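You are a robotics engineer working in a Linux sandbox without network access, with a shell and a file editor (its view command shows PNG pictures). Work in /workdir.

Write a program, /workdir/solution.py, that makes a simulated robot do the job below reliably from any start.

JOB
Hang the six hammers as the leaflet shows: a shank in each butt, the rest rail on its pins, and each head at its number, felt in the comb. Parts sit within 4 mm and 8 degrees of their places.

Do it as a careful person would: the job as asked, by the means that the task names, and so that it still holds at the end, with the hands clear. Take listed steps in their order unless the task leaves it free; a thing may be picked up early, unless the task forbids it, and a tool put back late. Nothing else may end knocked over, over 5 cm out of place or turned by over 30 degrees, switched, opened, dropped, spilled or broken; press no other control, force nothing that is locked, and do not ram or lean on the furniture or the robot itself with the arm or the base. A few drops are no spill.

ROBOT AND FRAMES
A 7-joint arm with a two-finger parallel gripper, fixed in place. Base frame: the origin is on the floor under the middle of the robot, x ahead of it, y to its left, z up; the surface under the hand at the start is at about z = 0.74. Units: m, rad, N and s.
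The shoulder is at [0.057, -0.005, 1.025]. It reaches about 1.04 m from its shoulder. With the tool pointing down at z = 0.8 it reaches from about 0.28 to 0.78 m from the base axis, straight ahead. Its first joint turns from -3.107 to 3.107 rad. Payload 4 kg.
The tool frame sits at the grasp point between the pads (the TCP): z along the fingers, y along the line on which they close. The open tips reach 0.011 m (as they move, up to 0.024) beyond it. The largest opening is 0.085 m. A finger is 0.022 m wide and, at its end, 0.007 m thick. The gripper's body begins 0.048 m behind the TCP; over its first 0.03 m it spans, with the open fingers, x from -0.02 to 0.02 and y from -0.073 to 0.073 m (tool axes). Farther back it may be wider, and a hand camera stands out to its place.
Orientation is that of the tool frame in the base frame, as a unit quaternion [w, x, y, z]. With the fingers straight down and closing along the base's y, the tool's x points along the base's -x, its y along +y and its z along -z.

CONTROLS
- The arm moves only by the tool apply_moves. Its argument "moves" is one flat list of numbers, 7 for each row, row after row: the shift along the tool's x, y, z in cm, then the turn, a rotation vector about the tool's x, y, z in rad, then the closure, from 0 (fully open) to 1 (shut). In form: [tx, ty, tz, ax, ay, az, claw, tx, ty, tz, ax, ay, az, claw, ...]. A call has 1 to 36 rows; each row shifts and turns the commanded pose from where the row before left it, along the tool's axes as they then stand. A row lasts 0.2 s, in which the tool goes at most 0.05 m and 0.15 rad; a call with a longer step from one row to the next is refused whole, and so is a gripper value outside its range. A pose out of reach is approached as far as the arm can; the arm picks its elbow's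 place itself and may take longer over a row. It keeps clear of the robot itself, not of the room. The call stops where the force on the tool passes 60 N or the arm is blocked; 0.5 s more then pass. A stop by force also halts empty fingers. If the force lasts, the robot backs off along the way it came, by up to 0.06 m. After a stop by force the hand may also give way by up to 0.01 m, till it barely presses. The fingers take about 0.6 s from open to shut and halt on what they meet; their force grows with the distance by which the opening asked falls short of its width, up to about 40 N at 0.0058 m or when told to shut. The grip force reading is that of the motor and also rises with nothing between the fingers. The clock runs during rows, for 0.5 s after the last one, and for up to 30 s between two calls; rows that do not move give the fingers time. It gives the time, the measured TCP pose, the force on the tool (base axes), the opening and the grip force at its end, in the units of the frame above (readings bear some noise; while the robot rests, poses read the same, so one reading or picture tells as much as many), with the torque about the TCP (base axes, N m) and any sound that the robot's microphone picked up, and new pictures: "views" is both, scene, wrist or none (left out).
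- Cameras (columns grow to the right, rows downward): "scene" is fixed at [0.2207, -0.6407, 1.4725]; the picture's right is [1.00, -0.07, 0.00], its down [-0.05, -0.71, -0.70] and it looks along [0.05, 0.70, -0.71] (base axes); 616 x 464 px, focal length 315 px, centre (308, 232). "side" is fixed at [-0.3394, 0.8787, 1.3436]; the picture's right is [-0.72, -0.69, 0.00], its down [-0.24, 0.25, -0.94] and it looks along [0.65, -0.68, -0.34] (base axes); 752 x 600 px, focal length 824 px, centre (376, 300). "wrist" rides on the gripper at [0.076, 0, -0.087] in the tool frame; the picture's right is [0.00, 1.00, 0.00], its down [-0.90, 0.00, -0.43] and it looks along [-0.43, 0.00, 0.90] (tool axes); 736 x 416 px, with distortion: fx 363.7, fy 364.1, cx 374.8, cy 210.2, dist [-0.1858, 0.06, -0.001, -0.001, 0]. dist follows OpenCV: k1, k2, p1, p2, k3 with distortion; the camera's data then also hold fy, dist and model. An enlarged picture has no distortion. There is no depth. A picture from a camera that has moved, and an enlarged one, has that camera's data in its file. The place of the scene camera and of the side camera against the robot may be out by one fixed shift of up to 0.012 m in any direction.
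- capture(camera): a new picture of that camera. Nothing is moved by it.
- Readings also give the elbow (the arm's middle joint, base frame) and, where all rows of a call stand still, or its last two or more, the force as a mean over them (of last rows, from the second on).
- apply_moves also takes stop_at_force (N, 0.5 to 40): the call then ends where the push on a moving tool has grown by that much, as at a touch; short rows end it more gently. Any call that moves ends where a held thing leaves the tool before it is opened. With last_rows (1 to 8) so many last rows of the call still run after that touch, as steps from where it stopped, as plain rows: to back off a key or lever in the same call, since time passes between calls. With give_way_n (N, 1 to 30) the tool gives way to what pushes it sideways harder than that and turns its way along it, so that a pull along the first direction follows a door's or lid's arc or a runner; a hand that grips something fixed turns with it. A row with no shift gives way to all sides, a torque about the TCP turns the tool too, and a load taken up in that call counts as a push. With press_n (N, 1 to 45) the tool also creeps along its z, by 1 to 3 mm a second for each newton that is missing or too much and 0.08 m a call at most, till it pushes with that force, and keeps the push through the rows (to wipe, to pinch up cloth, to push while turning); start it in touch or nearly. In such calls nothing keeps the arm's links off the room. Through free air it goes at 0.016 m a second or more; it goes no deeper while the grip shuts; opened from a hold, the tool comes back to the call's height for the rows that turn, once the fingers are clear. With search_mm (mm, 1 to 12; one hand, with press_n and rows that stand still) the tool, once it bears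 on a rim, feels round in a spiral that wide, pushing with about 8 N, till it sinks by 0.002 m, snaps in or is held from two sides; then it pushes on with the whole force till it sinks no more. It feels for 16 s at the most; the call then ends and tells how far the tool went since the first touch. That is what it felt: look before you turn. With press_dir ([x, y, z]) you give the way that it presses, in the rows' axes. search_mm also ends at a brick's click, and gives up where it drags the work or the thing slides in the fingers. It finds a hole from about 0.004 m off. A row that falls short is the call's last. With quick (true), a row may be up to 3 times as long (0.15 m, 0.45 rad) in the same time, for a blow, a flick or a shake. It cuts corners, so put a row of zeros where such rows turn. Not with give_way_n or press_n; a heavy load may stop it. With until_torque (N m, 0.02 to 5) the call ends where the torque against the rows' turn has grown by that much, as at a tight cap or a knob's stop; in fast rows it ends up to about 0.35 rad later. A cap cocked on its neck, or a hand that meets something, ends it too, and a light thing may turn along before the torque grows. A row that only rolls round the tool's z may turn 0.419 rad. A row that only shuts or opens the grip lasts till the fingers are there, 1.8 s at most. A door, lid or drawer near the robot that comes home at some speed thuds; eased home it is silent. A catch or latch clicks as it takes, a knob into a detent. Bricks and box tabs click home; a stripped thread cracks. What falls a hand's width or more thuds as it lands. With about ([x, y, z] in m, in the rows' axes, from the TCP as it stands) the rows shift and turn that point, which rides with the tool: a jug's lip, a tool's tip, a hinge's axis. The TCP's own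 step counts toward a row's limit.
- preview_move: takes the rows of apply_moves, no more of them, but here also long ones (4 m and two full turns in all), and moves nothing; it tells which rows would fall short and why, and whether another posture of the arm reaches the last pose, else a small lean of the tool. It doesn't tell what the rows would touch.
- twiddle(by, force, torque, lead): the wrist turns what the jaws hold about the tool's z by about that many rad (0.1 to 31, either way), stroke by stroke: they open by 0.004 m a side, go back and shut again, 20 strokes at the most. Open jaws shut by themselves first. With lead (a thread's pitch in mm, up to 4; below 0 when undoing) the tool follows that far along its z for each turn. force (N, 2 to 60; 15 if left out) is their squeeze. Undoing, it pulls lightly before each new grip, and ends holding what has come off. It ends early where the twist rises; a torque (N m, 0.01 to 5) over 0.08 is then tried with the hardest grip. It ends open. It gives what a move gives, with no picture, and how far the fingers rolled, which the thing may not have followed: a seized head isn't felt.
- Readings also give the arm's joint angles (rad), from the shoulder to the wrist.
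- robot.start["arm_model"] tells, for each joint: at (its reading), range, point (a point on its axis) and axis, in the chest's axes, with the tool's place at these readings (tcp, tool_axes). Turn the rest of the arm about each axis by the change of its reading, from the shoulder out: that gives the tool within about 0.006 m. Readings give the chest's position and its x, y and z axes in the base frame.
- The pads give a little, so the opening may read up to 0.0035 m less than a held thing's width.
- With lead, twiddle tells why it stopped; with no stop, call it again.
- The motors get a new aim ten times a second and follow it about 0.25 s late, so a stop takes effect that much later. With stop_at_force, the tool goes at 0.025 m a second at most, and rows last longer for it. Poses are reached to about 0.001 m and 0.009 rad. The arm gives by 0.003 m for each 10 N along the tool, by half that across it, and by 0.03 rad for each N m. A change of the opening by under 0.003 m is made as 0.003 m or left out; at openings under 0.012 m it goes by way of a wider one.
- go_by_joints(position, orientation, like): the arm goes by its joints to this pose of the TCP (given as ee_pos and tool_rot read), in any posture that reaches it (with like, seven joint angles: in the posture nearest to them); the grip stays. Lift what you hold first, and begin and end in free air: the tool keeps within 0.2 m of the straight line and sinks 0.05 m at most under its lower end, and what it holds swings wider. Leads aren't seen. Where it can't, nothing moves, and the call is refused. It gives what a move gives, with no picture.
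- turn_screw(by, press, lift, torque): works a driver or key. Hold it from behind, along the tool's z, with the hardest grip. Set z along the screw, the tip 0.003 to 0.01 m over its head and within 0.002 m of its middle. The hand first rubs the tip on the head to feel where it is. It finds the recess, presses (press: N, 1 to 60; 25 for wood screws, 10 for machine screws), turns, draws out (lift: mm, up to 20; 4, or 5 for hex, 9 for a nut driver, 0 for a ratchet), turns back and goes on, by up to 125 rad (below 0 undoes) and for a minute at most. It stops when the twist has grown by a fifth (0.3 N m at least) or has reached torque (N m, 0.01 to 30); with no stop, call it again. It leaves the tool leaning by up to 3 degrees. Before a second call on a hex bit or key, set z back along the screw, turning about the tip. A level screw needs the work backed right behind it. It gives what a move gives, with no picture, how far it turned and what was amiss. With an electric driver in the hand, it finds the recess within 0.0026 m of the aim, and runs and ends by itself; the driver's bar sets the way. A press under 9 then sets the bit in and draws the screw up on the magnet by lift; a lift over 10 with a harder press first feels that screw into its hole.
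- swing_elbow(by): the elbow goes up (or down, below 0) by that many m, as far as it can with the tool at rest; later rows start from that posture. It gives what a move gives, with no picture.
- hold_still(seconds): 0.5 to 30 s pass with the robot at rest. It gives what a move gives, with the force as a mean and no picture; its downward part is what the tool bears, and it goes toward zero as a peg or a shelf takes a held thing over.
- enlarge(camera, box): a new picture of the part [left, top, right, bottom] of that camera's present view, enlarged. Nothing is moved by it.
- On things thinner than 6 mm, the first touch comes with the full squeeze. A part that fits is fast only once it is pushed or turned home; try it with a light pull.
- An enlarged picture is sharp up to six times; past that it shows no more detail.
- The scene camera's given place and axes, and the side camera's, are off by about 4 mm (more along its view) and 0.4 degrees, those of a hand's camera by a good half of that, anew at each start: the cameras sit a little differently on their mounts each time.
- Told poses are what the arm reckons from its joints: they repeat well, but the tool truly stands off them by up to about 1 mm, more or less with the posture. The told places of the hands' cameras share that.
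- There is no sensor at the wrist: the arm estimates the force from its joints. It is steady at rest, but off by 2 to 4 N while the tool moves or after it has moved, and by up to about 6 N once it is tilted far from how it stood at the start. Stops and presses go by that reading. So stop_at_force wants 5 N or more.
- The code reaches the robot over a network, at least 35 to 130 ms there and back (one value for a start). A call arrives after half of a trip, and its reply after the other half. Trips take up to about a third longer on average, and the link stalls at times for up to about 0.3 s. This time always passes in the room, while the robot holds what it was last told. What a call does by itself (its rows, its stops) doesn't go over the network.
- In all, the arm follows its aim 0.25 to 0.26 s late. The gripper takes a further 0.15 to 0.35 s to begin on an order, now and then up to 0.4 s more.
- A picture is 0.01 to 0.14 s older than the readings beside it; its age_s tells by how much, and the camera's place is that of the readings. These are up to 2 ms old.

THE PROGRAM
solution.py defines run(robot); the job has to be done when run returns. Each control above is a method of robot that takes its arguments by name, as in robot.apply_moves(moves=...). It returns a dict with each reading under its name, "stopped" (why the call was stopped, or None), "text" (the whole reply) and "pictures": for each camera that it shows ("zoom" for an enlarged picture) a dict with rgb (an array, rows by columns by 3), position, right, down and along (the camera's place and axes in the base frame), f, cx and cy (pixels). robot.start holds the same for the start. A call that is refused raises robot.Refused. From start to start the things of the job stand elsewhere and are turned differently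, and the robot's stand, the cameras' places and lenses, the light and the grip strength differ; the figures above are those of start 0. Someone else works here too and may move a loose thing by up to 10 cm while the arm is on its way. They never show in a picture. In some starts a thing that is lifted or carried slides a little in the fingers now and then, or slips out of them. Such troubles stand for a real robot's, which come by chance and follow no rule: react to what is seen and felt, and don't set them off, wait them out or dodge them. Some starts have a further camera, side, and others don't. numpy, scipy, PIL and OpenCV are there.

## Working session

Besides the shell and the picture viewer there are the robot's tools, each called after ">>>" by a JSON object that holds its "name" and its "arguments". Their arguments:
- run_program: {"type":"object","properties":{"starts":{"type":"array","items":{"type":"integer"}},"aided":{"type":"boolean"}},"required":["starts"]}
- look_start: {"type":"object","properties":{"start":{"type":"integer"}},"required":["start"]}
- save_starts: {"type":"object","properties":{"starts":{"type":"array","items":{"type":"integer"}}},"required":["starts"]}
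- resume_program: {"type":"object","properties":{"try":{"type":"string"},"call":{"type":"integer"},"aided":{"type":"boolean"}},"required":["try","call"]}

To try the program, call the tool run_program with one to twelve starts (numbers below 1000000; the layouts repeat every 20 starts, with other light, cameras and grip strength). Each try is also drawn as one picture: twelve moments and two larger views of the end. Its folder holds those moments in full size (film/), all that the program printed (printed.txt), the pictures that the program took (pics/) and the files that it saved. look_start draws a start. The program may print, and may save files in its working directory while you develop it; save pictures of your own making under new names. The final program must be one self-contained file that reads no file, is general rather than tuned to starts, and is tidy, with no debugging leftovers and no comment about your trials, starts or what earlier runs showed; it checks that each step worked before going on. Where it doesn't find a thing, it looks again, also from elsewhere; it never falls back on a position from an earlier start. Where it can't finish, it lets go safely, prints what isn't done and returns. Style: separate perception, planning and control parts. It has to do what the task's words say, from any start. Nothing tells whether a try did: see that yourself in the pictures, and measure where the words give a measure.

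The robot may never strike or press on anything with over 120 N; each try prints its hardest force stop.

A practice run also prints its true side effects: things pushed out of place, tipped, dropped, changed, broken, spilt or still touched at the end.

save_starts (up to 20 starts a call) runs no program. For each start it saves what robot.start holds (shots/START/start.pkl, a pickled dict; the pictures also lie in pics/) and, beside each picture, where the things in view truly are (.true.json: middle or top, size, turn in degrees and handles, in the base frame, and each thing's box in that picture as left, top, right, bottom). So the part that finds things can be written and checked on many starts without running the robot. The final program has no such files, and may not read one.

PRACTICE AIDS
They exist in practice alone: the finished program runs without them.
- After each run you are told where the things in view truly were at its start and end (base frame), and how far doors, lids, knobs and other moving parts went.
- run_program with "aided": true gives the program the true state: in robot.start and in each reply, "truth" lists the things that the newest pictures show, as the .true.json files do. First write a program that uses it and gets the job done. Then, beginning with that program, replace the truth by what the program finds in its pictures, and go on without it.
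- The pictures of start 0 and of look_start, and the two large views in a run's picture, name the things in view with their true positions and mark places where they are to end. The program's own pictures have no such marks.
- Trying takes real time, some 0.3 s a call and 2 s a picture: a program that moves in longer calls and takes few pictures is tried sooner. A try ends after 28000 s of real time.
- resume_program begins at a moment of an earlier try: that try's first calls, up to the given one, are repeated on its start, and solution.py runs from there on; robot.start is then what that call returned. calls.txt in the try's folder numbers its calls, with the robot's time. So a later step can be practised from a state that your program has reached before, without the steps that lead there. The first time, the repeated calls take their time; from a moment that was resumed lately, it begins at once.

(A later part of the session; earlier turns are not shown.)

```bash
cd /workdir; cat src/d_plan.py
```

```text
# ======================================================================================
# Planning
# ======================================================================================

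SHOULDER = np.array([60.0, 0.0, 1025.0])
UPPER_ARM, FOREARM, WRIST_TO_TOOL = 420.8, 314.4, 309.5
LEAST_REACH, EASY_REACH, FULL_REACH = 280.0, 708.0, 730.0
GREATEST_LEAN = 63 * DEGREE
SAFE_HEIGHT = 200.0  # over the table, for the lowest point of the hand and what it holds
WRIST = wrist_shape()

# Fingers down, closing along x, with the camera on the -y side.
HAND_DOWN = turn(unit(X - Y), np.pi)

RAIL_GRIP_X = 99.0

# The tool's pose in a part's frame, the width between the shut pads, and the open gap.
Grip = collections.namedtuple("Grip", "tool width opening")

# A line across a part on which the pads can close, and how far below it they are to reach.
Handle = collections.namedtuple("Handle", "point across width bite")
SHANK_HANDLES = [Handle(z * Z, X, 2 * SHANK_RADIUS, 2.3) for z in (96, 74, 52, 30, 9)]
HEAD_HANDLES = [Handle(HEAD_MIDDLE_Y * Y, Y, FELT_TIP_Y - TAIL_END_Y, 4.7),
                Handle(6 * Y, X, 2 * TAIL_HALF, 4.7), Handle(6 * Y, Z, 2 * TAIL_HALF, 4.7),
                Handle(48 * Y, X, 2 * TAIL_HALF, 4.7)]
RAIL_HANDLES = [Handle(x * X + RAIL_MIDDLE_Y * Y, across, width, 6.0)
                for x in (-RAIL_GRIP_X, RAIL_GRIP_X, 0, -50, 50)
                for across, width in ((Y, RAIL_WIDTH), (Z, 2 * RAIL_HALF))]


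# ---- The arm -------------------------------------------------------------------------

def wrist_offset(tool):
    return tool[:3, 3] - WRIST_TO_TOOL * tool[:3, 2] - SHOULDER


def stretch(tool):
    """The distance from shoulder to wrist that a tool pose asks for."""
    return length(wrist_offset(tool))


def lean_of(tool):
    return np.arccos(np.clip(-tool[2, 2], -1, 1))


def forearm(tool):
    """The direction of the forearm in the tool frame, with the elbow up."""
    span, outward = min(stretch(tool), FULL_REACH), unit(wrist_offset(tool))
    along = (UPPER_ARM ** 2 - FOREARM ** 2 + span ** 2) / (2 * span)
    rise = np.sqrt(max(UPPER_ARM ** 2 - along ** 2, 0))
    return unit((span - along) * outward - rise * unit(Z - outward[2] * outward)) @ tool[:3, :3]


def strain_of(tools):
    """The cost of tool poses for the arm: a long reach, or a wrist nearly straight or folded."""
    spans = [stretch(tool) for tool in tools]
    if not LEAST_REACH < min(spans) <= max(spans) <= FULL_REACH:
        return np.inf
    if max(lean_of(tool) for tool in tools) > GREATEST_LEAN:
        return np.inf
    bends = [abs(np.arccos(forearm(tool)[2]) / DEGREE - 62) for tool in tools]
    excess = max(0.0, max(spans) - EASY_REACH, LEAST_REACH + 45 - min(spans))
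    return 0.5 * excess + 0.4 * max(0.0, max(bends) - 45)


def elbow_swing(tool, elbow):
    """How far the elbow is swung aside from its highest place."""
    outward = unit(wrist_offset(tool))
    return angle_between(np.cross(outward, elbow - SHOULDER), np.cross(outward, Z))


def neutral(tool):
    """A tool pose near this one at which the upper arm is upright and the wrist almost straight."""
    facing = turn(Z, np.clip(heading_of(wrist_offset(tool)), -0.5, 0.5))
    wrist = SHOULDER + UPPER_ARM * Z + mapped(facing @ turn(Y, 0.55), FOREARM * X)
    goal = shift(*wrist) @ facing @ turn(Y, 0.7 + np.pi / 2) @ shift(z=WRIST_TO_TOOL)
    return goal @ turn(Z, twist_between(goal, tool))


def twist_between(start, goal):
    """The part of the turn from one tool pose to another that is a roll about the fingers."""
    _, _, z, w = Rotation.from_matrix(start[:3, :3].T @ goal[:3, :3]).as_quat()
    return wrapped(2 * np.arctan2(z, w))


def feasible_twist(start, goal, last_joint):
    """The roll to the goal, the long way round if the last joint would else meet its stop."""
    twist = twist_between(start, goal)
    expected = last_joint + wrapped(heading_of(forearm(start)) - last_joint) - twist
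    expected += wrapped(heading_of(forearm(goal)) - expected)
    slack = 0.3 if stretch(goal) < 640 else 0.04
    return twist + 2 * np.pi * np.sign(expected) * (abs(expected) > np.pi + slack)


# ---- Waypoints -----------------------------------------------------------------------

def between(start, goal, pivot, step, twist=None):
    """Tool poses from start to goal, on which the pivot (tool frame) moves in a straight line."""
    short = twist_between(start, goal)
    twist = short if twist is None else twist
    swing = rotvec_of(inverse(start) @ goal @ turn(Z, -short))
    first, last = mapped(start, pivot), mapped(goal, pivot)
    angle = np.hypot(length(swing), twist)
    count = int(max((length(last - first) + angle * length(pivot)) / step, angle / 0.14)) + 1
    poses = []
    for part in np.arange(1, count + 1) / count:
        turned = start @ pose(rotvec=part * swing) @ turn(Z, part * twist)
        poses.append(shift(*(first + part * (last - first) - mapped(turned, pivot))) @ turned)
    return poses


def leaned(tool, about, axis=None, reach=EASY_REACH + 8):
    """The tool pose, leant toward the robot about a point as little as brings it in reach."""
    axis = unit(np.cross(Z, about - SHOULDER)) if axis is None else axis
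    if stretch(tool) <= reach:
        return tool
    options = [turn(axis, angle * DEGREE, about) @ tool
               for angle in sorted(range(-60, 61), key=abs)]
    return min(options, key=lambda option: max(stretch(option), reach))


def raised(tool, outline):
    """The tool pose at which the outline (points in the tool frame) is at a safe height."""
    points = mapped(tool, outline)
    lift = shift(z=max(0.0, TABLE_Z + SAFE_HEIGHT - points[:, 2].min()))
    return leaned(lift @ tool, mapped(lift, points[points[:, 2].argmin()]))


def backed(tool, distance):
    """The tool pose drawn upward in the plane of the pads."""
    across = tool[:3, 1]
    return shift(*distance * unit(Z - across * across[2])) @ tool


def viewpoint(target, distance, mount, heading, tilt=ORIGIN):
    """A tool pose from which the camera sees the target, clear of the fingers."""
    tool = turn(Z, heading - np.pi / 2) @ pose(rotvec=tilt) @ HAND_DOWN
    sight = tool[:3, :3] @ unit(Z - 0.3 * X)
    tool = shift(*(target - distance * sight - mapped(tool, mount[:3, 3]))) @ tool
    return leaned(tool, target)


# ---- Grips ---------------------------------------------------------------------------

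def hand_at(tool, opening):
    return [Thing("gripper", gripper_shape(round(opening)), tool), Thing("wrist", WRIST, tool)]


def hand_points(tool, opening):
    return np.vstack([part.points() for part in hand_at(tool, opening)])


def clearance(tool, opening, scenery):
    """The least distance of the hand from the scenery; it may come right down to the table."""
    hand, points = hand_at(tool, opening), hand_points(tool, opening)
    low, high = points.min(0) - 15, points.max(0) + 15
    gaps = [points[:, 2].min() - TABLE_Z + 4]
    for thing in scenery:
        near = thing.points()
        near = near[((near > low) & (near < high)).all(1)]
        if len(near):
            level = points[points[:, 2] < near[:, 2].max() + 15]
            gaps.append(thing.distance_to(level).min(initial=15))
            gaps += [part.distance_to(near).min() for part in hand]
    return min(gaps)


def can_approach(tool, opening, scenery):
    return all(clearance(backed(tool, way), opening, scenery) > -1 for way in (0, 20, 50))


def cheapest(options, cost, acceptable):
    """The option of least finite cost among the acceptable ones, or None."""
    options = list(options)
    ranked = sorted((cost(option), index) for index, option in enumerate(options))
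    return next((options[index] for price, index in ranked
                 if np.isfinite(price) and acceptable(options[index])), None)


def way_out(part, scenery):
    """The least shift aside after which a loose part can be lifted straight up."""
    def free(aside):
        path = np.vstack([np.linspace(aside / 4, aside, 4) + 4 * Z, aside + lattice(0, 0, range(9, 160, 5))])
        points = (part.points()[::3, None] + path).reshape(-1, 3)
        return all(thing.distance_to(points).min() > 0 for thing in scenery)

    shifts = [mapped(turn(Z, angle * DEGREE), way * X) for way, angle in lattice((15, 30, 45), range(0, 360, 30))]
    return next(filter(free, [ORIGIN, *shifts]), ORIGIN)


def pinch(point, pitch, depth):
    """A tool pose from above that puts the tool's axis, depth along it, at the point.

    With a positive pitch (degrees) the hand leans to the camera's side.
    """
    return shift(*point) @ turn(X, pitch * DEGREE) @ HAND_DOWN @ shift(z=-depth)


def corner_grip(where, handle, lean, side=1):
    """A grip from above on a part at any pose, by the lowest corners of the leaning pads."""
    across = side * handle.across
    up = unit(where[2, :3] - across * (across @ where[2, :3]))
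    frame = np.eye(4)
    frame[:3] = np.column_stack([across, np.cross(up, across), up, handle.point - handle.bite * up])
    tool = frame @ pinch(ORIGIN, lean, fingertip_depth(handle.width))
    return Grip(tool @ shift(-np.sign(lean) * PAD_HALF_WIDTH), handle.width,
                min(handle.width + 14, FULL_OPENING))


def plan_standing_shank(standing, seat, scenery):
    """A shank's pose, turned about its axis to suit the hand, its grip and its seat; or None."""
    def grip(pitch):
        return Grip(pinch((0, 0, 85), pitch, 9), 2 * SHANK_RADIUS, 19)

    def tools(pitch):
        return [shift(z=lift) @ seat @ grip(pitch).tool for lift in (0, 22)]

    pitch = cheapest(range(-30, 46, 2), lambda pitch: abs(pitch) + strain_of(tools(pitch)),
                     lambda pitch: all(clearance(tool, 16, scenery) > 1 for tool in tools(pitch)))
    if pitch is None:
        return None
    bearing = heading_of(standing[:3, 3] - SHOULDER) - heading_of(seat[:3, 3] - SHOULDER)
    spin = heading_of(seat[:3, 0]) + bearing - heading_of(standing[:3, 0])
    return standing @ turn(Z, spin), grip(pitch), seat


def spun_level(shank_pose):
    """The pose of a shank that does not stand, spun till its x axis is level and y points down."""
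    return shank_pose @ turn(Z, heading_of(shank_pose[2, :2]) + np.pi / 2)


def plan_fallen_shank(lying, seat, scenery):
    """The same for a shank that has fallen over: the hand leans at the table and at the butt."""
    ends = [spun_level(lying), spun_level(lying @ turn(Y, np.pi, SHANK_LENGTH / 2 * Z))]
    takes = [(where, corner_grip(where, SHANK_HANDLES[0], lean))
             for where in ends for lean in range(-55, 1, 5)]
    takes = [(where, grip) for where, grip in takes
             if can_approach(where @ grip.tool, grip.opening, scenery)]

    def tools(option):
        where, grip, turned = option
        return [where @ grip.tool, turned @ grip.tool, shift(z=22) @ turned @ grip.tool]

    def cost(option):
        return strain_of(tools(option)) + max(map(lean_of, tools(option))) / DEGREE

    options = [(*take, seat @ turn(Z, spin * DEGREE)) for take in takes for spin in range(0, 360, 15)]
    return cheapest(options, cost,
                    lambda option: all(clearance(tool, 16, scenery) > 3 for tool in tools(option)[1:]))


def plan_head(lying, seat, scenery):
    """The least pitched grip that takes a head from where it is to its seat, or None."""
    def grip(option):
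        pitch, lift = option
        return Grip(pinch((0, 2, lift), pitch, 9), 2 * TAIL_HALF, 19)

    def tools(option):
        return [where @ grip(option).tool for where in (lying, seat, shift(z=12) @ seat)]

    option = cheapest(itertools.product(range(-30, 46, 2), (0, 3, 6, 9)),
                      lambda option: abs(option[0]) + 10 * option[1] + strain_of(tools(option)),
                      lambda option: all(clearance(tool, 18, scenery) > 1 for tool in tools(option)))
    return None if option is None else grip(option)


def rail_grip(end, pitch):
    """A grip toward one end of the rail, with the camera on the side of that end."""
    tip = (end * RAIL_GRIP_X, RAIL_MIDDLE_Y, 2 - RAIL_HALF + PAD_HALF_WIDTH * np.sin(pitch * DEGREE))
    tool = shift(*tip) @ turn(Z, end * np.pi / 2) @ pinch(ORIGIN, pitch, fingertip_depth(RAIL_WIDTH))
    return Grip(tool, RAIL_WIDTH, 36)


def plan_rail(lying, seat, scenery):
    """The rail's grip, and where to let go of it on the pins (in the seat's frame); or None."""
    def plan(option):
        end, pitch, roll = option
        return rail_grip(end, pitch), shift(z=7) @ turn(X, roll * DEGREE)

    def cost(option):
        grip, release = plan(option)
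        tools = [shift(z=25) @ lying @ grip.tool, shift(z=16) @ seat @ release @ grip.tool]
        nearness = length(mapped(seat, grip.tool[:3, 3])[:2]) / 50
        return abs(option[1] - 15) / 5 + 2 * abs(option[2]) + nearness + strain_of(tools)

    def acceptable(option):
        grip, release = plan(option)
        return (clearance(lying @ grip.tool, grip.opening, scenery) > 2
                and clearance(seat @ release @ grip.tool, 27, scenery) > 1)

    option = cheapest(itertools.product((-1, 1), range(0, 41, 5), range(-8, 9, 2)), cost, acceptable)
    return None if option is None else plan(option)


# ---- Laying a part down anew ---------------------------------------------------------

def table_places():
    """Frames all over the near part of the table."""
    return [pose((x, y, TABLE_Z), Z * yaw * DEGREE)
            for x, y, yaw in lattice(range(380, 741, 40), range(-400, 401, 40), range(0, 360, 30))]


def plan_shift(part, handles, rolls, places, scenery, has_room, usable=lambda place: True):
    """A grip, and the tool pose at which to let go, that lay a part on one of the places,
    rolled from upright by as few degrees as can be; or None."""
    ways, headroom = [], places[0][2, 3] - TABLE_Z - 0.5
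    for handle, lean, side in itertools.product(handles, (-55, -45, -30, -15, 0, 45, 55), (-1, 1)):
        grip = corner_grip(part.pose, handle, lean, side)
        take = part.pose @ grip.tool
        price = strain_of([take, backed(take, 30)])
        price += length(handle.point - part.shape.spine[:3, 3]) / 20
        if np.isfinite(price) and can_approach(take, grip.opening, scenery):
            for roll in rolls:
                rest = turn(X, roll * DEGREE) @ inverse(part.shape.spine)
                lowest = min(part.at(rest).points()[:, 2].min() + 1,
                             hand_points(rest @ grip.tool, grip.opening)[:, 2].min() + headroom)
                rest = shift(z=-lowest) @ rest
                lean = max(lean_of(take), lean_of(rest @ grip.tool))
                if lean < GREATEST_LEAN:
                    ways.append((price + 2 * abs(roll) + 8 * lean, grip, rest))
    ways.sort(key=lambda way: way[0])

    def cost(option):
        (price, grip, rest), place = option
        tool = place @ rest @ grip.tool
        return (price + length(place[:2, 3] - part.spine[:2, 3]) / 30
                + 2 * angle_between(place[:3, 0], part.spine[:3, 0])
                + strain_of([tool, backed(tool, 30)]))

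    def acceptable(option):
        (_, grip, rest), place = option
        tool = place @ rest @ grip.tool
        return (has_room(part.at(place @ rest).points(), hand_points(tool, grip.opening))
                and can_approach(tool, grip.opening, scenery) and usable(place))

    for way in ways[:24]:
        if option := cheapest([(way, place) for place in places], cost, acceptable):
            (_, grip, rest), place = option
            return grip, place @ rest @ grip.tool
    return None


def plan_rail_shift(rail, seat, stand, scenery, has_room):
    """For a rail that lies against something, or where its right end is too far, or on its side.

    It is tipped upright on top of the empty stand, where the lower finger has room.
    """
    def usable(place):
        return plan_rail(place @ shift(z=RAIL_HALF), seat, scenery) is not None

    final = min((rail_grip(end, 15).tool for end in (-1, 1)), key=lambda tool: stretch(seat @ tool))
    places = [place for place in table_places() if stretch(shift(z=60) @ place @ final) < EASY_REACH]
    tops = [stand.pose @ pose(STAND_TOP_Z * Z, Z * yaw * DEGREE) for yaw in range(0, 360, 15)]
    return (plan_shift(rail, RAIL_HANDLES, (0,), places, scenery, has_room, usable)
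            or plan_shift(rail, RAIL_HANDLES[:4], (-29, 29), tops, scenery, lambda *points: True)
            or plan_shift(rail, RAIL_HANDLES, (-90, 90), places, scenery, has_room, usable))


def plan_head_shift(head, scenery, has_room):
    """For a fallen head: taken end to end, it can be rolled by a quarter turn at a time."""
    places = [place for place in table_places() if length(place[:2, 3]) < 660
              and angle_between(place[:2, 0], place[:2, 3]) < 35 * DEGREE]
    return plan_shift(head, HEAD_HANDLES, (0, -90, 90, 180), places, scenery, has_room)


def plan_shank_shift(shank, seat, scenery, has_room):
    """For a fallen shank that leaves the hand no room at either end."""
    rest = shift(z=SHANK_RADIUS) @ inverse(shank.shape.spine)
    places = [place for place in table_places() if length(place[:2, 3]) < 660]
    return plan_shift(shank, SHANK_HANDLES, (0,), places, scenery, has_room,
                      lambda place: plan_fallen_shank(place @ rest, seat, scenery) is not None)
```

```bash
cd /workdir; cat src/e_control.py src/z_debug.py
```

```text
# ======================================================================================
# Control
# ======================================================================================

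FAST, BRISK, SLOW, CREEP = 45.0, 20.0, 5.0, 2.0  # mm in each row of 0.2 s
TOUCH, LIGHT_TOUCH = 12.0, 8.0  # N


class Setback(Exception):
    """A step did not work out; it may be tried again."""


class Lost(Setback):
    """The part at hand is not where it should be."""


class DeadEnd(Setback):
    """The part at hand is out of sight or out of reach; trying again will not help."""


class Arm:
    """Moves the hand, works the gripper and takes wrist pictures."""

    def __init__(self, robot):
        self.robot = robot
        self.hand = Thing("hand", None)
        self.held, self.claw, self.grip_width = None, 0.0, 0.0
        self._note(robot.start)
        self.mount = inverse(self.pose) @ told_camera(robot.start["pictures"]["wrist"])

    @property
    def pose(self):
        return self.hand.pose

    def _note(self, reply):
        w, x, y, z = reply["tool_rot"]
        self.hand.pose = pose(1000 * np.array(reply["ee_pos"]),
                              Rotation.from_quat([x, y, z, w]).as_rotvec())
        self.opening = float(np.clip(1000 * reply["opening"], 0, FULL_OPENING))
        self.hand.shape = gripper_shape(round(self.opening))
        self.joints, self.elbow = reply["joint angles"], 1000 * np.array(reply["elbow"])

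    def _send(self, rows, **options):
        """Run the rows; False if the robot cut them short."""
        for first in range(0, len(rows), 36):
            moves = [float(value) for row in rows[first:first + 36] for value in (*row, self.claw)]
            reply = self.robot.apply_moves(moves=moves, views="none", **options)
            self._note(reply)
            if self.held is not None and self.opening < self.grip_width - 3:
                raise Lost(f"{self.release(None).name} slipped out of the fingers")
            if reply["stopped"]:
                return False
        return True

    def follow(self, poses, guard=None):
        """Pass through closely spaced poses; with guard (N), only until something is touched."""
        steps = [inverse(a) @ b for a, b in zip([self.pose, *poses], poses)]
        rows = [(*step[:3, 3] / 10, *rotvec_of(step)) for step in steps] + [(0,) * 6]
        return self._send(rows, **({} if guard is None else {"stop_at_force": guard}))

    def move(self, goal, step=BRISK, guard=None, pivot=ORIGIN):
        return self.follow(between(self.pose, goal, pivot, step), guard)

    def nudge(self, offset, step=SLOW, guard=None):
        return self.move(shift(*offset) @ self.pose, step, guard)

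    def settle(self, goal, step=SLOW, guard=None, tolerance=0.65):
        """Move to a near goal and work off the error that the joints leave; False if the
        hand does not get there."""
        free = self.move(goal, step, guard)
        for _ in range(4):
            error = goal[:3, 3] - self.pose[:3, 3]
            if not free or max(length(error[:2]), abs(error[2]) / 2) < tolerance:
                break
            free = self.nudge(0.7 * error, SLOW, guard)
        return free and length(goal[:3, 3] - self.pose[:3, 3]) < 4

    def outline(self):
        """Points of the hand, and of what it holds should that slip, in the tool frame."""
        points = hand_points(np.eye(4), self.opening)
        if self.held is None:
            return points
        held = mapped(self.held.local, self.held.shape.edges[:, :3])
        return np.vstack([points, held, held + self.held.play.sag * Z])

    def _cross_over(self, goal, pivot):
        """Rise to the safe height and go to above the goal; False if the arm gets tangled."""
        outline = self.outline()
        up, over = raised(self.pose, outline), raised(goal, outline)
        twist = feasible_twist(self.pose, goal, self.joints[6])
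        twist += wrapped(twist_between(up, over) - twist)
        if not self.follow(between(self.pose, up, pivot, FAST) + between(up, over, pivot, FAST, twist)):
            raise Setback("the arm was stopped on its way")
        return (max(abs(self.joints[2]), abs(self.joints[4])) < 2.2
                and elbow_swing(self.pose, self.elbow) < 1.0
                and length(rotvec_of(inverse(self.pose) @ over)) < 0.2)

    def _untangle(self, pivot):
        """Unwind joints that have turned against each other, in a pose that this hardly shifts."""
        goal = neutral(self.pose)
        self._cross_over(goal, pivot)
        self._note(self.robot.swing_elbow(by=0.4))
        x, y, z, w = Rotation.from_matrix(goal[:3, :3]).as_quat()
        like = [heading_of(wrist_offset(goal)), 0, 0, 2.1, 0, 0.15, heading_of(forearm(goal))]
        with contextlib.suppress(self.robot.Refused):
            self._note(self.robot.go_by_joints(position=list(goal[:3, 3] / 1000),
                                               orientation=[w, x, y, z], like=like))

    def travel(self, goal):
        """Go to a pose in free air by way of the safe height."""
        pivot = ORIGIN if self.held is None else self.held.local[:3, 3]
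        if not self._cross_over(goal, pivot):
            self._untangle(pivot)
            self._cross_over(goal, pivot)
        for step in (FAST, BRISK):
            error = inverse(self.pose) @ goal
            if length(error[:3, 3]) > 3 or length(rotvec_of(error)) > 0.02:
                if not self.move(goal, step, pivot=pivot):
                    raise Setback("the arm was stopped on its way")

    def open(self, width):
        self.claw = max(0.0, 1 - width / FULL_OPENING)
        self._send([(0,) * 6] * 2)

    def close(self):
        self.claw = 1.0
        self._send([(0,) * 6] * 2)

    def take(self, part):
        part.hand_to(self.hand, held=True)
        self.held, self.grip_width = part, self.opening

    def release(self, carrier):
        part, self.held = self.held, None
        part.hand_to(carrier)
        return part

    def _picture(self, name, camera, points, margin):
        if points is None:
            return self.robot.capture(camera=name)["pictures"][name]
        whole = View(self.robot.start["pictures"][name], camera)
        pixels = whole.project(points).clip(0, whole.size)
        low, high = pixels.min(0) - margin, pixels.max(0) + margin
        half = whole.size / 2 * np.clip(((high - low) / whole.size).max(), 1 / 6, 1)
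        centre = ((low + high) / 2).clip(half, whole.size - half)
        box = [float(value) for value in (*(centre - half), *(centre + half))]
        return self.robot.enlarge(camera=name, box=box)["pictures"]["zoom"]

    def look(self, points=None, margin=40):
        """A wrist picture: the whole of it, or enlarged to frame the points."""
        camera = self.pose @ self.mount
        return View(self._picture("wrist", camera, points, margin), camera, [self.hand])

    def look_from_aside(self, points):
        """A picture of the scene camera, enlarged to frame the points."""
        camera = told_camera(self.robot.start["pictures"]["scene"])
        picture = self._picture("scene", camera, points, 5)
        return View(picture, camera, hand_at(self.pose, self.opening), slack=0.3)

    def calibrate(self):
        """Find how the camera truly sits against the fingers."""
        pads = Thing("pads", pads_shape(self.opening), self.pose)
        view = self.look(pads.points(), margin=12)
        view.blockers = []
        seen, share = fit([pads], [view], [], (1.8, 1.8, 1.8, 0.002, 0.002, 0.002), tolerance=0.08)
        if share > 0.5:
            self.mount = inverse(seen) @ view.camera
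        return share > 0.5


# ---------------- development only
import pickle, traceback, os
np.set_printoptions(precision=1, suppress=True, linewidth=200)
class D: log=open('log.txt','w'); n=0; view=None; fits=[]; job=None; t=0; calls=0
def L(*a): print(*a,file=D.log,flush=True)
def flush():
    if D.view is None: return
    v=D.view; im=np.ascontiguousarray(v.rgb[...,::-1])
    for k,px in enumerate(D.fits):
        for u in px: cv2.circle(im,tuple(int(round(c*16)) for c in u),14,[(255,0,255),(0,255,0),(255,255,0),(0,0,255)][k%4],-1,cv2.LINE_AA,4)
    cv2.imwrite('o%03d.jpg'%D.n,im[::-1,::-1],[1,88]); D.view=None; D.fits=[]
_look=Arm.look; _vi=View.__init__
def vi(s,p,*a,**k): _vi(s,p,*a,**k); s.rgb=p['rgb']; s.pic=p
View.__init__=vi
def look(s,*a,**k):
    flush(); v=_look(s,*a,**k); D.n+=1; D.view=v; b=D.job.bench
    L('PIC',D.n,'f=%d'%v.focal[0],'t=%.0f'%D.t,'call',D.calls)
    pic=dict(v.pic); pic['rgb']=cv2.imencode('.png',v.rgb)[1]
    pickle.dump(dict(pic=pic,camera=v.camera,tool=s.pose,opening=s.opening,table=b.table,things=[(t.name,t.pose,t.carrier.name if t.carrier else None,t in b.missing) for t in b.everything]),open('v%03d.pkl'%D.n,'wb'))
    pickle.dump(D.truth,open('t%03d.pkl'%D.n,'wb'))
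    return v
Arm.look=look
_la=Arm.look_from_aside
def la(s,*a):
    v=_la(s,*a); p=dict(v.pic); p['rgb']=cv2.imencode('.png',p['rgb'])[1]; pickle.dump(p,open('s%03d.pkl'%D.n,'wb')); return v
Arm.look_from_aside=la
_fit=fit; D.quiet=0
def note(things,w,q,views,scenery,axes,tag='fit'):
    t=things[0]; a=t.pose if axes is None else axes; d=inverse(a)@w@inverse(t.pose)@a
    L('   %s %-6s q=%.2f'%(tag,t.name.rjust(6)[-6:] if t.name[:5]!='shank' or 'stand' in t.name else 'shank ',q),d[:3,3],np.degrees(rotvec_of(d)),len(views) if views[0].slack==0 else 'aside')
    if q>.25 and D.view in views: D.fits.append(Outline([x.at(w@inverse(t.pose)@x.pose) for x in things],D.view,[x for x in scenery if x not in things]).pixels)
def fit(things,views,scenery,doubt,axes=None,*a,**k):
    w,q=_fit(things,views,scenery,doubt,axes,*a,**k)
    if not D.quiet: note(things,w,q,views,scenery,axes)
    return w,q
_mh=Bench.measure_hold
def mh(s,part,views):
    D.quiet=1; old=part.at(part.pose); q=_mh(s,part,views); D.quiet=0; note([old],part.pose,q,views,s.besides(part),None,'hold'); true_est(part); return q
Bench.measure_hold=mh
def true_est(p):
    c=mapped(p.pose,{'s':(0,0,52.5),'h':(0,26.5,0),'t':(0,2,0)}[p.name[0]]); key={'s':'hammer shank','h':'felt hammer head','t':'hammer rest rail'}[p.name[0]]
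    T=[t for t in D.truth if t['name']==key]
    if T:
        t=min(T,key=lambda t:length(1000*np.array(t['centre'])-c)); L('   TRUE-est',(1000*np.array(t['centre'])-c)@p.pose[:3,:3],'tilt',t['tilt'],'est %.1f'%np.degrees(angle_between(p.pose[:3,2],Z)))
def traced(cls,name):
    f=getattr(cls,name)
    def g(s,*a,**k):
        L('==',name,*[x if isinstance(x,(int,float,str)) else getattr(x,'name','') for x in a])
        try: return f(s,*a,**k)
        except Setback as e:
            if not hasattr(e,'told'): e.told=1; L('!! SETBACK',e); print('t=%.0f pic %d call %d setback: %s'%(D.t,D.n,D.calls,e))
            raise
    setattr(cls,name,g)
for _c in(Handler,Job):
  for _n in list(vars(_c)):
    if _n.startswith(('fetch','place','find','shift','let_go','read','search','lay','put','inspect','check_')): traced(_c,_n)
D.truth=[]
_fl=Bench.fit_loose
def fl(s,part,guess,views,colours):
    D.quiet=1; w,q=_fl(s,part,guess,views,colours); D.quiet=0; 
    if q>.36: note([part.at(guess)],w,q,views,s.besides(part),None,'loose'); L('     colour %.2f at'%colours.score_at(w),(w@part.shape.spine)[:3,3],'tilt %.0f'%np.degrees(angle_between(w[:3,2],Z)))
    return w,q
Bench.fit_loose=fl
_pd=Bench.pin_down
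def pd(s,part,views):
    r=_pd(s,part,views); L('   PINNED',r); true_est(part); return r
Bench.pin_down=pd
_ji=Job.__init__
def ji(s,r): D.job=s; _ji(s,r)
Job.__init__=ji
class Spy:
    def __init__(s,r): s.r=r; s.start=r.start; s.Refused=r.Refused
    def __getattr__(s,n):
        f=getattr(s.r,n)
        def g(**k):
            out=f(**k); D.calls+=1; D.t=out.get('time_s',D.t)
            if out.get('truth') and n in('capture','enlarge'):
                D.truth=out['truth']+[t for t in D.truth if k['camera']=='scene' and t not in out['truth']]
            if 'ee_pos' in out and n not in('capture','enlarge'):
                a=D.job.arm; q=out['tool_rot']; p=pose(1000*np.array(out['ee_pos']),Rotation.from_quat([*q[1:],q[0]]).as_rotvec()); ex=''
                if a.held is not None:
                    h=inverse(D.job.bench.jig.pose)@p@a.held.local; ex='held@jig %s %s'%(h[:3,3],np.degrees(rotvec_of(h)))
                snd={x:y for x,y in out.items() if 'sound' in x and y}
                L('  mv' if n=='apply_moves' else '  '+n,len(k.get('moves',()))//7,'g' if 'stop_at_force' in k else ' ',p[:3,3],'F',np.array(out['ft_force']),'op %.1f'%(out['opening']*1e3),'S%.0f e%.1f q %s'%(stretch(p),elbow_swing(p,1000*np.array(out['elbow'])),' '.join('%.2f'%x for x in out['joint angles'])),ex,(out['stopped'] or '')[:40],snd or '')
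            return out
        return g
_run=run
def run(robot):
    try: _run(Spy(robot))
    except Exception: print(traceback.format_exc()[-500:]); L(traceback.format_exc())
    flush(); print('end t=%.0f pics %d calls %d'%(D.t,D.n,D.calls))

DROPS=['shank','rail','head']
def arm_drops(robot):
    rnd=np.random.default_rng(int(robot.start['pictures']['scene']['rgb'].sum())%100000)
    D.drops={('the rail' if k=='rail' else '%s %d'%(k,rnd.integers(1,7))):rnd.uniform(0,1) for k in DROPS}
    print('drops',{k:round(v,2) for k,v in D.drops.items()})
_fo=Arm.follow
def fo(s,poses,guard=None):
    if s.held is not None and s.held.name in D.drops and guard is None and len(poses)>4:
        k=int(D.drops.pop(s.held.name)*len(poses))
        _fo(s,poses[:k],None); L('DROP',s.held.name,s.held.spine[:3,3]); s.open(s.opening+10); s._send([(0,)*6]*4); s.close()
    return _fo(s,poses,guard)
Arm.follow=fo
_run2=run
def run(robot): arm_drops(robot); _run2(robot)
```

```bash
cd /workdir; cat src/f_job.py; cat dev/lib.py dev/om.py dev/mkres.py dev/rep.py
```

```text
# ======================================================================================
# The job
# ======================================================================================

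TRIES = 10
SWEEP = [mapped(turn(Z, bearing * DEGREE), (radius, 0, TABLE_Z))
         for radius in (570, 440, 700) for bearing in (3, 40, -35, 75, -70)]


class Handler:
    """Looking for parts, picking them up and steering them: what all of the steps share."""

    def __init__(self, robot):
        self.arm, self.bench = Arm(robot), Bench()
        self.first_hold = None

    # ---- Looking ---------------------------------------------------------------------

    def look_from_above(self, target, distance, heading=None, tilt=ORIGIN, points=None):
        arm = self.arm
        if heading is None:
            heading = heading_of(target) + 0.3 * np.sign(arm.joints[6])
        arm.travel(raised(viewpoint(target, distance, arm.mount, heading, tilt), arm.outline()))
        return arm.look(points)

    def look_around(self, target, distance, points=None):
        """Pictures of a place from three directions."""
        pitch = 0.35 if length(target[:2]) > 540 else -0.35
        heading = heading_of(target) + 0.3 * np.sign(self.arm.joints[6])
        return [self.look_from_above(target, distance, heading, tilt, points)
                for tilt in (0.42 * Y, pitch * X, -0.42 * Y)]

    def find(self, things):
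        """Look over the table until all of these things, which stand on it, are found."""
        bench = self.bench
        last_seen = {thing: thing.pose for thing in things if thing not in bench.missing}
        bench.missing.update(things)

        def guesses(thing, view):
            if thing in last_seen:
                yield last_seen[thing]
            yield from bench.guesses(thing, view)

        for target in [where[:3, 3] for where in last_seen.values()] + SWEEP:
            view = self.look_from_above(target, 550, heading_of(target))
            for thing in things:
                for guess in guesses(thing, view) if thing in bench.missing else ():
                    thing.pose = guess
                    if bench.track(thing, self.arm.look(thing.points(), 15), SURE_FIT):
                        bench.missing.discard(thing)
                        break
            if not bench.missing.intersection(things):
                return
        lost = ", ".join(thing.name for thing in things if thing in bench.missing)
        raise Setback(f"cannot find the {lost}")

    def search(self, part):
        """Look for a part that may lie anyhow, first where it was last, then all over."""
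        bench, last = self.bench, part.spine[:3, 3] * (1, 1, 0) + TABLE_Z * Z
        self.arm.travel(raised(self.arm.pose, self.arm.outline()))
        self.arm.open(FULL_OPENING)
        self.find(bench.holders)
        known = [part.pose, bench.seat(part), part.source.pose]
        for target in [last, *SWEEP]:
            for guess in bench.loose_guesses(part, self.look_around(target, 450), target, known):
                part.pose = guess
                if bench.pin_down(part, self.look_around(part.spine[:3, 3], 330, part.points())):
                    bench.missing.discard(part)
                    return
        part.pose = shift(*last)
        raise DeadEnd(f"cannot find {part.name}")

    def come_to(self, thing, station, focus=None):
        """Go to station(), a tool pose by the thing, and see that the thing is still there."""
        for _ in range(3):
            self.arm.travel(station())
            view = self.arm.look(None if focus is None else focus())
            if self.bench.track(thing, view):
                return view
            if thing not in self.bench.holders:
                raise Lost(f"{thing.name} is no longer where it lay")
            self.find([thing])
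        raise Setback(f"cannot make out the {thing.name}")

    def look_at_jig(self, points=None):
        view = self.arm.look(points)
        if not self.bench.track(self.bench.jig, view):
            raise Setback("the jig is no longer where it stood")
        return view

    def both_views(self, part, wrist_view):
        """A wrist picture of a part at the jig and, if the jig shows there, one from aside."""
        aside = self.arm.look_from_aside(np.vstack([part.points(), self.bench.jig.points()]))
        return [wrist_view, aside] if self.bench.register(aside) else [wrist_view]

    def measure_hold(self, wrist_view):
        part = self.arm.held
        self.bench.measure_hold(part, self.both_views(part, wrist_view))

    # ---- Taking and putting ----------------------------------------------------------

    def come_over(self, part, grip, height, focus=None):
        """Bring the open fingers over a part and look at it there."""
        self.arm.open(grip.opening)
        return self.come_to(part.carrier or part, lambda: backed(part.pose @ grip.tool, height), focus)

    def seize(self, part, grip, lift):
        """Go down over a part, shut the fingers, check that they hold it, and lift it."""
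        arm = self.arm
        goal = backed(part.pose @ grip.tool, -2.0 * (part.carrier is None))
        lowest = hand_points(goal, grip.width)[:, 2].min()
        goal = shift(z=max(0.0, TABLE_Z + 0.5 - lowest)) @ goal
        above = backed(goal, length(arm.pose[:3, 3] - goal[:3, 3]))
        if arm.settle(above, tolerance=0.8) and arm.move(goal, SLOW, TOUCH):
            arm.settle(goal, guard=TOUCH, tolerance=0.8)
        if length(arm.pose[:3, 3] - goal[:3, 3]) > 6:
            arm.move(above)
            raise Lost(f"something is in the way of {part.name}")
        arm.close()
        if abs(arm.opening - grip.width) > 2.2:
            arm.open(grip.opening)
            arm.move(above)
            raise Lost(f"the fingers missed {part.name}")
        part.source = Thing("spot", None, part.local, part.carrier)
        aside = way_out(part, self.bench.besides(part)) if part.carrier is None else ORIGIN
        arm.take(part)
        part.local = self.first_hold = squared_in_fingers(part.local, inverse(grip.tool))
        if aside.any():
            arm.nudge(aside + 5 * Z, SLOW, TOUCH)
        arm.nudge(lift * Z, SLOW, TOUCH)

    def goal_for(self, place, key=ORIGIN):
        """The tool pose that puts the held part at a place, tilted about its key point if
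        the arm is too short for that."""
        goal = place @ inverse(self.arm.held.local)
        axis = unit(np.cross(Z, place[:3, 3] - SHOULDER))
        if self.arm.held is self.bench.rail:
            axis = place[:3, 0]
        return leaned(goal, mapped(place, key), axis, FULL_REACH + 1)

    def check_hold(self, place, opening):
        """Put the held part back if it has slipped so far that the hand cannot place it."""
        part, goal = self.arm.held, self.goal_for(place)
        tilt = length(rotvec_of(inverse(place) @ goal @ part.local))
        if tilt > 3.5 * DEGREE or clearance(goal, opening, self.bench.besides(part)) < -1:
            self.put_back()
            raise Lost(f"{part.name} has slipped in the fingers")

    def align(self, place, keys, measure, tolerance):
        """Steer the held part to place() by pictures, till its key points are there."""
        arm = self.arm
        for attempt in range(5):
            measure()
            error = mapped(place(), keys) - mapped(arm.held.pose, keys)
            if length(error[:, :2]).max() < tolerance * (1 + attempt / 8):
                return
            arm.settle(self.goal_for(place(), np.mean(keys, axis=0)), guard=TOUCH)
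        if length((mapped(place(), keys) - mapped(arm.held.pose, keys))[:, :2]).max() > 2:
            raise Setback(f"cannot line up {arm.held.name}")

    def lower_into(self, seat, depth):
        """Lower the held part till it bears; raise a Setback unless that is at its seat."""
        arm, part = self.arm, self.arm.held
        arm.nudge(-(depth + 11) * Z, CREEP, LIGHT_TOUCH)
        height = (inverse(seat) @ part.pose)[2, 3]
        if abs(height) > 3.2:
            arm.nudge((depth - height + 4) * Z)
            raise Setback(f"{part.name} does not go home")

    def let_go(self, carrier, opening, rise):
        arm = self.arm
        arm.release(carrier)
        arm.open(opening)
        arm.move(backed(arm.pose, rise), SLOW, TOUCH)

    def lay_down(self, goal, opening):
        """Set the held part down gently at a tool pose; it has to be looked for again."""
        arm = self.arm
        arm.travel(shift(z=30) @ goal)
        arm.settle(shift(z=14) @ goal, guard=TOUCH, tolerance=0.5)
        arm.move(goal, CREEP, LIGHT_TOUCH)
        self.bench.missing.add(arm.held)
        self.let_go(None, opening, 35)

    def put_back(self):
        """Return the held part to where it was taken from."""
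        spot, scenery = self.arm.held.source, self.bench.besides(self.arm.held)

        def goal():
            level = self.goal_for(spot.pose)
            return level if clearance(level, 19, scenery) > -1 else spot.pose @ inverse(self.first_hold)

        if spot.carrier is not None:
            self.come_to(spot.carrier, lambda: raised(goal(), self.arm.outline()))
        self.lay_down(goal(), self.arm.opening + 8)

    def shift_part(self, part, planner):
        """Lay a part down so that the hand can take it as it must."""
        near = part.spine[:3, 3]
        view = self.look_from_above(np.r_[520 * unit(near[:2] * (1, 0.6)), TABLE_Z], 550)
        plan = planner(self.bench.besides(part), self.bench.room_in(view, part))
        if plan is None:
            raise DeadEnd(f"cannot get at {part.name}")
        grip, release = plan
        self.come_over(part, grip, 35)
        self.seize(part, grip, 20)
        self.lay_down(release, grip.opening)


class Job(Handler):
    """The steps of the leaflet, each checked before the next."""

    def __init__(self, robot):
        super().__init__(robot)
        self.rail_release = None

    def survey(self):
        arm, bench = self.arm, self.bench
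        arm.open(40)
        for target in SWEEP:
            if arm.calibrate():
                break
            self.look_from_above(target, 450)
        self.find([*bench.holders, bench.rail])
        bench.number_shanks()
        self.read_heads()

    def read_heads(self):
        arm, rack = self.arm, self.bench.rack

        def station(distance):
            target = mapped(rack.pose, (0, -5, 40))
            return viewpoint(target, distance, arm.mount, heading_of(rack.pose[:3, 1]))

        for distance in (240, 300, 200):
            view = self.come_to(rack, functools.partial(station, distance), rack.points)
            if self.bench.number_heads(view):
                return
        raise Setback("cannot read the heads' numbers")

    # ---- Shanks ----------------------------------------------------------------------

    def fetch_shank(self, shank):
        bench, standing = self.bench, shank.pose[2, 2] > 0.95
        butt = bench.jig.pose @ shift(*shank.seat[:3, 3])
        planner = plan_standing_shank if standing else plan_fallen_shank
        plan = planner(shank.pose, butt, bench.besides(shank))
        if plan is None:
            shank.pose = spun_level(shank.pose)
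            return self.shift_part(shank, functools.partial(plan_shank_shift, shank, butt))
        shank.pose, grip, seat = plan
        shank.seat = inverse(bench.jig.pose) @ seat
        shank.play = SHANK_PLAY if standing else SLANTED_SHANK_PLAY
        view = self.come_over(shank, grip, 50 if standing else 35, (shank.carrier or shank).points)
        if not bench.measure(shank, [view], (0.3, 0.3, 0.3, 0.02, 0.02, 1e-4), 12 * Z):
            raise Lost(f"{shank.name} is no longer where it was")
        self.seize(shank, grip, 28)

    def place_shank(self, shank):
        arm, bench = self.arm, self.bench
        hover = BORE_MOUTH_Z - BORE_FLOOR_Z + 3

        def goal(lift):
            return self.goal_for(bench.seat(shank, lift))

        def measure():
            self.measure_hold(self.look_at_jig(shank.points()))

        self.come_to(bench.jig, lambda: raised(goal(0), arm.outline()))
        measure()
        arm.move(goal(hover + 28), pivot=shank.local[:3, 3])
        measure()
        arm.settle(goal(hover), guard=TOUCH)
        self.align(lambda: bench.seat(shank, hover), [ORIGIN], measure, 0.8)
        self.lower_into(bench.seat(shank), hover)
        self.let_go(bench.jig, 16, 44)
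        shank.pose = bench.seat(shank)
        self.check(shank, shank.points(), (0.2, 0.2, 1.5, 0.012, 0.012, 1e-4), 8 * Z)

    # ---- Rail ------------------------------------------------------------------------

    def fetch_rail(self, rail):
        arm, bench = self.arm, self.bench
        if rail.pose[2, 2] > 0.9:
            arm.open(36)
            if not bench.face_rail(self.look_from_above(rail.pose[:3, 3], 330)):
                raise Lost("cannot make out the rail")
        plan = plan_rail(rail.pose, bench.seat(rail), bench.besides(rail))
        if plan is None:
            planner = functools.partial(plan_rail_shift, rail, bench.seat(rail), bench.stand)
            return self.shift_part(rail, planner)
        grip, self.rail_release = plan
        lying = rail.pose
        self.come_over(rail, grip, 25)
        self.seize(rail, grip, 20)
        bearing = unit(lying[:2, 3] + bench.jig.pose[:2, 3])
        turning_place = np.r_[520 * bearing, TABLE_Z + SAFE_HEIGHT + RAIL_PLAY.sag + 10]
        for facing in (lying, bench.seat(rail)):
            arm.travel(self.goal_for(pose(turning_place, Z * heading_of(facing[:3, 0]))))

    def place_rail(self, rail):
        arm, bench = self.arm, self.bench
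        holes = [(x, 0, -RAIL_HALF) for x in both(PIN_X)]

        def place(lift, standoff=0.0):
            return bench.seat(rail) @ shift(0, -standoff, lift) @ self.rail_release

        def station():
            high = place(76 + RAIL_PLAY.sag, 7)
            return leaned(self.goal_for(high), high[:3, 3], high[:3, 0])

        def measure():
            self.measure_hold(self.look_at_jig())

        self.measure_hold(self.come_to(bench.jig, station))
        self.check_hold(place(0), 27)
        arm.move(self.goal_for(place(65, 7)), pivot=rail.local[:3, 3])
        measure()
        arm.move(self.goal_for(place(30, 6)), SLOW, TOUCH, rail.local[:3, 3])
        measure()
        arm.settle(self.goal_for(place(17)), guard=TOUCH)
        self.align(lambda: place(17), holes, measure, 0.8)
        arm.nudge(-17 * Z, CREEP, TOUCH)
        measure()
        if length(mapped(place(0) - rail.pose, holes)).max() > 5:
            arm.nudge(22 * Z)
            raise Setback("the rail does not go on its pins")
        self.let_go(bench.jig, 27, 30)
        rail.pose = bench.seat(rail)
        self.check(rail, None, (0.5, 0.5, 3, 0.01, 0.02, 0.003))

    # ---- Heads -----------------------------------------------------------------------

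    def fetch_head(self, head):
        bench = self.bench
        grip = plan_head(head.pose, bench.seat(head), bench.besides(head))
        if grip is None:
            return self.shift_part(head, functools.partial(plan_head_shift, head))
        view = self.come_over(head, grip, 38, lambda: mapped(head.pose, [(-60, -30, -20), (60, 50, 10)]))
        if not bench.measure(head, [view], (0.4, 0.4, 0.3, 0.015, 0.015, 0.03)):
            raise Lost(f"{head.name} is no longer where it was")
        self.seize(head, grip, 22)

    def place_head(self, head):
        arm, bench = self.arm, self.bench
        shank = bench.shanks[bench.heads.index(head)]
        entry, mouth = BORE_FLOOR_Z + SHANK_LENGTH + TAIL_HALF - HUNG_HEAD_Z, -TAIL_HALF * Z

        def on_shank(lift=0.0, back=0.0):
            x, y, _ = mapped(inverse(bench.jig.pose) @ shank.pose, SHANK_LENGTH * Z)
            return bench.jig.pose @ shift(x, y + back, HUNG_HEAD_Z + lift)

        def goal(lift, back=0.0):
            return self.goal_for(on_shank(entry + lift, back), mouth)

        def with_shank():
            return np.vstack([head.points(), shank.points()])

        def measure():
            self.measure_hold(arm.look(np.vstack([head.points(), mapped(shank.pose, [90 * Z])]), 8))

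        self.measure_hold(self.come_to(bench.jig, lambda: raised(goal(0), arm.outline())))
        self.check_hold(on_shank(), 18)
        arm.move(goal(26, max(0.0, 2 - 35 * head.local[2, 1])), pivot=head.local[:3, 3])
        views = self.both_views(head, self.look_at_jig(with_shank()))
        shank.pose = bench.seat(shank)
        bench.measure(shank, views, (0.15, 0.15, 0.2, 0.012, 0.012, 1e-4), 8 * Z)
        bench.measure_hold(head, views)
        arm.move(goal(8), SLOW, TOUCH)
        arm.settle(goal(2.5), guard=TOUCH, tolerance=0.5)
        self.align(lambda: on_shank(entry + 2.5), [mouth], measure, 0.6)
        self.lower_into(on_shank(), entry + 2.5)
        self.let_go(bench.jig, 18, 36)
        head.pose = on_shank()
        self.check(head, with_shank(), (1, 1, 1.5, 0.03, 0.02, 0.03))

    # ---- The whole -------------------------------------------------------------------

    def check(self, part, points, doubt, about=ORIGIN):
        """See that a part that has just been let go sits at its place."""
        bench = self.bench
        bench.missing.add(part)
        views = self.both_views(part, self.look_at_jig(points))
        bench.missing.discard(part)
        if not (bench.measure(part, views, doubt, about) and bench.is_home(part)):
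            raise Lost(f"{part.name} does not sit at its place")

    def hang(self, part, fetch, place):
        """Fetch a part and place it, again after each setback, till it is seen at its place."""
        arm, bench, chances = self.arm, self.bench, 0  # chances: tries left with the present hold
        for _ in range(TRIES):
            try:
                if arm.held is not None and chances == 0:
                    self.put_back()
                if part in bench.missing:
                    part.hand_to(None)
                    self.search(part)
                if arm.held is None:
                    if bench.is_home(part):
                        return part.hand_to(bench.jig)
                    chances = 0
                    fetch(part)
                    chances = 3
                if arm.held is not None:
                    chances -= 1
                    return place(part)
            except Lost:
                bench.missing.add(part)
            except DeadEnd:
                raise
            except Setback:
                continue
        raise Setback(f"{part.name} will not go to its place")

    def inspect(self):
        """Look at the finished jig from above; a head or rail that is amiss counts as missing."""
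        bench, jig = self.bench, self.bench.jig
        middle = mapped(jig.pose, 150 * Z)
        station = functools.partial(viewpoint, middle, 280, self.arm.mount, heading_of(middle))
        views = self.both_views(bench.rail, self.come_to(jig, station, jig.points))
        for part in [bench.rail, *bench.heads]:
            if not (bench.measure(part, views, (0.7, 0.7, 1, 0.01, 0.01, 0.01)) and bench.is_home(part)):
                bench.missing.add(part)

    def work(self):
        bench = self.bench
        self.survey()
        steps = [(shank, self.fetch_shank, self.place_shank) for shank in bench.shanks]
        steps.append((bench.rail, self.fetch_rail, self.place_rail))
        steps += [(head, self.fetch_head, self.place_head) for head in bench.heads]
        for step in steps:
            self.hang(*step)
        self.inspect()
        for step in steps:
            if step[0] in bench.missing:
                self.hang(*step)
        self.withdraw()

    def withdraw(self):
        """Leave the hand empty and clear of everything."""
        arm = self.arm
        if arm.held is not None:
            self.put_back()
        arm.travel(raised(arm.pose, arm.outline() + 40 * Z))

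    def undone(self):
        parts = [*self.bench.shanks, self.bench.rail, *self.bench.heads]
        return [part.name for part in parts if part.seat is None or not self.bench.is_home(part)]


def squared_in_fingers(seen, planned):
    """A part's pose in the tool frame once the shut pads have centred and squared it."""
    error = seen @ inverse(planned)
    x, _, z = error[:3, 3]
    return pose((x, 0, z), Y * rotvec_of(error)[1]) @ planned


def run(robot):
    job = Job(robot)
    try:
        job.work()
    except (Setback, robot.Refused) as reason:
        with contextlib.suppress(Setback, robot.Refused):
            job.withdraw()
        print(f"Stopped: {reason}. Not hung: {', '.join(job.undone())}.")
import pickle, json, glob, time, sys
for _f in sorted(glob.glob('/workdir/src/[a-y]_*.py')): exec(compile(open(_f).read(), _f, 'exec'))
np.set_printoptions(precision=2, suppress=True, linewidth=170)
def tool_of(v):
    q=v['tool_rot']; return pose(1000*np.array(v['ee_pos']), Rotation.from_quat([*q[1:],q[0]]).as_rotvec())
def load(f, corr=np.eye(4)):
    v=pickle.load(open(f,'rb')); t=tool_of(v)
    w=View(v, told_camera(v)@corr, [Thing('hand',gripper_shape(round(v['opening']*1000)),t)]); w.tool=t; w.rgb=v['rgb']; w.opening=v['opening']*1000
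    return w
def truth(i):
    T={}
    for c in ('scene','wrist','side'):
        for t in json.load(open(f'/workdir/shots/{i}/pics/000_{c}.true.json'))['things']: T[t['name']]=t
    return T
def brief(p): return '(%.1f %.1f %.1f yaw %.1f tilt %.1f)'%(*p[:3,3],np.degrees(heading_of(p[:3,0])),np.degrees(angle_between(p[:3,2],Z)))
def overlay(view, things, scenery=(), k=1):
    im=np.ascontiguousarray(view.image.clip(0,255).astype(np.uint8)[...,::-1]); im=cv2.resize(im,None,fx=k,fy=k)
    o=Outline(things,view,[s for s in scenery if s not in things])
    for u in o.pixels: cv2.circle(im,tuple(int(round((c+.5)*k*16-8)) for c in u),16,(255,0,255),-1,cv2.LINE_AA,4)
    return im[::-1,::-1]
def grid(ims,cols,out='/tmp/a.png'):
    ims=list(ims)
    while len(ims)%cols: ims.append(ims[0]*0)
    cv2.imwrite(out,np.vstack([np.hstack(ims[i:i+cols]) for i in range(0,len(ims),cols)]))
def true_bench(i):
    T=truth(i); b=Bench(); b.missing=set()
    for th,n in((b.jig,'hammer jig'),(b.stand,'shank stand'),(b.rack,'head rack'),(b.rail,'hammer rest rail')):
        t=T.get(n) or dict(centre=[-1,0,0],yaw=0); th.pose=pose((1000*t['centre'][0],1000*t['centre'][1],TABLE_Z+8*(th is b.rail)),Z*t['yaw']*DEGREE)
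    return b
def dec(p):
    p=dict(p); p['rgb']=cv2.imdecode(p['rgb'],1); return p
def state(run,n):
    d=glob.glob('/workdir/runs/'+run)[-1]; v=pickle.load(open('%s/v%03d.pkl'%(d,n),'rb')); b=Bench(); b.missing=set(); b.table=v['table']
    hand=Thing('hand',gripper_shape(round(v['opening'])),v['tool']); held=None; C={'hand':hand,None:None,**{t.name:t for t in b.everything[:4]}}
    for t,(nm,p,c,m) in zip(b.everything,v['things']):
        t.name=nm; t.carrier=C[c]; t.pose=p
        if nm.startswith('head ') and nm[-1].isdigit(): t.shape=t.free_shape=head_shape(int(nm[-1]))
        if c=='hand': held=t
        if m: b.missing.add(t)
    w=View(dec(v['pic']),v['camera'],[hand]); s=None
    import os
    if os.path.exists('%s/s%03d.pkl'%(d,n)):
        p=dec(pickle.load(open('%s/s%03d.pkl'%(d,n),'rb'))); s=View(p,told_camera(p),[hand,Thing('wrist',WRIST,v['tool'])])
    T=pickle.load(open('%s/t%03d.pkl'%(d,n),'rb')) if os.path.exists('%s/t%03d.pkl'%(d,n)) else []
    return b,hand,held,w,s,T
import sys,cv2,numpy as np,glob
# om.py run cols scale n n n
run=sorted(glob.glob('/workdir/runs/'+sys.argv[1]))[-1]; cols=int(sys.argv[2]); sc=float(sys.argv[3]); ims=[]
for n in sys.argv[4:]:
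    im=cv2.resize(cv2.imread('%s/o%03d.jpg'%(run,int(n))),None,fx=sc,fy=sc,interpolation=cv2.INTER_AREA); cv2.putText(im,n,(3,16),0,.6,(0,255,255),2); ims.append(im)
while len(ims)%cols: ims.append(ims[0]*0)
cv2.imwrite('/tmp/a.png',np.vstack([np.hstack(ims[i:i+cols]) for i in range(0,len(ims),cols)]))
# mkres.py RUN PIC experiment.py
import sys,glob,pickle,re
d=glob.glob('/workdir/runs/'+sys.argv[1])[-1]; n=int(sys.argv[2]); v=pickle.load(open('%s/v%03d.pkl'%(d,n),'rb')); del v['pic']
src=''.join(open(f).read() for f in sorted(glob.glob('/workdir/src/[a-z]_*.py')))
open('/workdir/solution.py','w').write(src+'\nSTATE=pickle.loads(%r)\n'%pickle.dumps(v)+open('/workdir/dev/x_resume.py').read()+open(sys.argv[3]).read())
print(d, re.search(r'^PIC %d .*'%n,open(d+'/log.txt').read(),re.M).group(0))
def rep(path, *pairs):
    p='/workdir/src/'+path; s=open(p).read()
    for a,b in zip(pairs[::2],pairs[1::2]):
        assert s.count(a)==1, (s.count(a), a)
        s=s.replace(a,b)
    open(p,'w').write(s)
def cut(path, a, b, new):
    p='/workdir/src/'+path; s=open(p).read(); i=s.index(a); j=s.index(b,i) if b else len(s)
    open(p,'w').write(s[:i]+new+s[j:])
```

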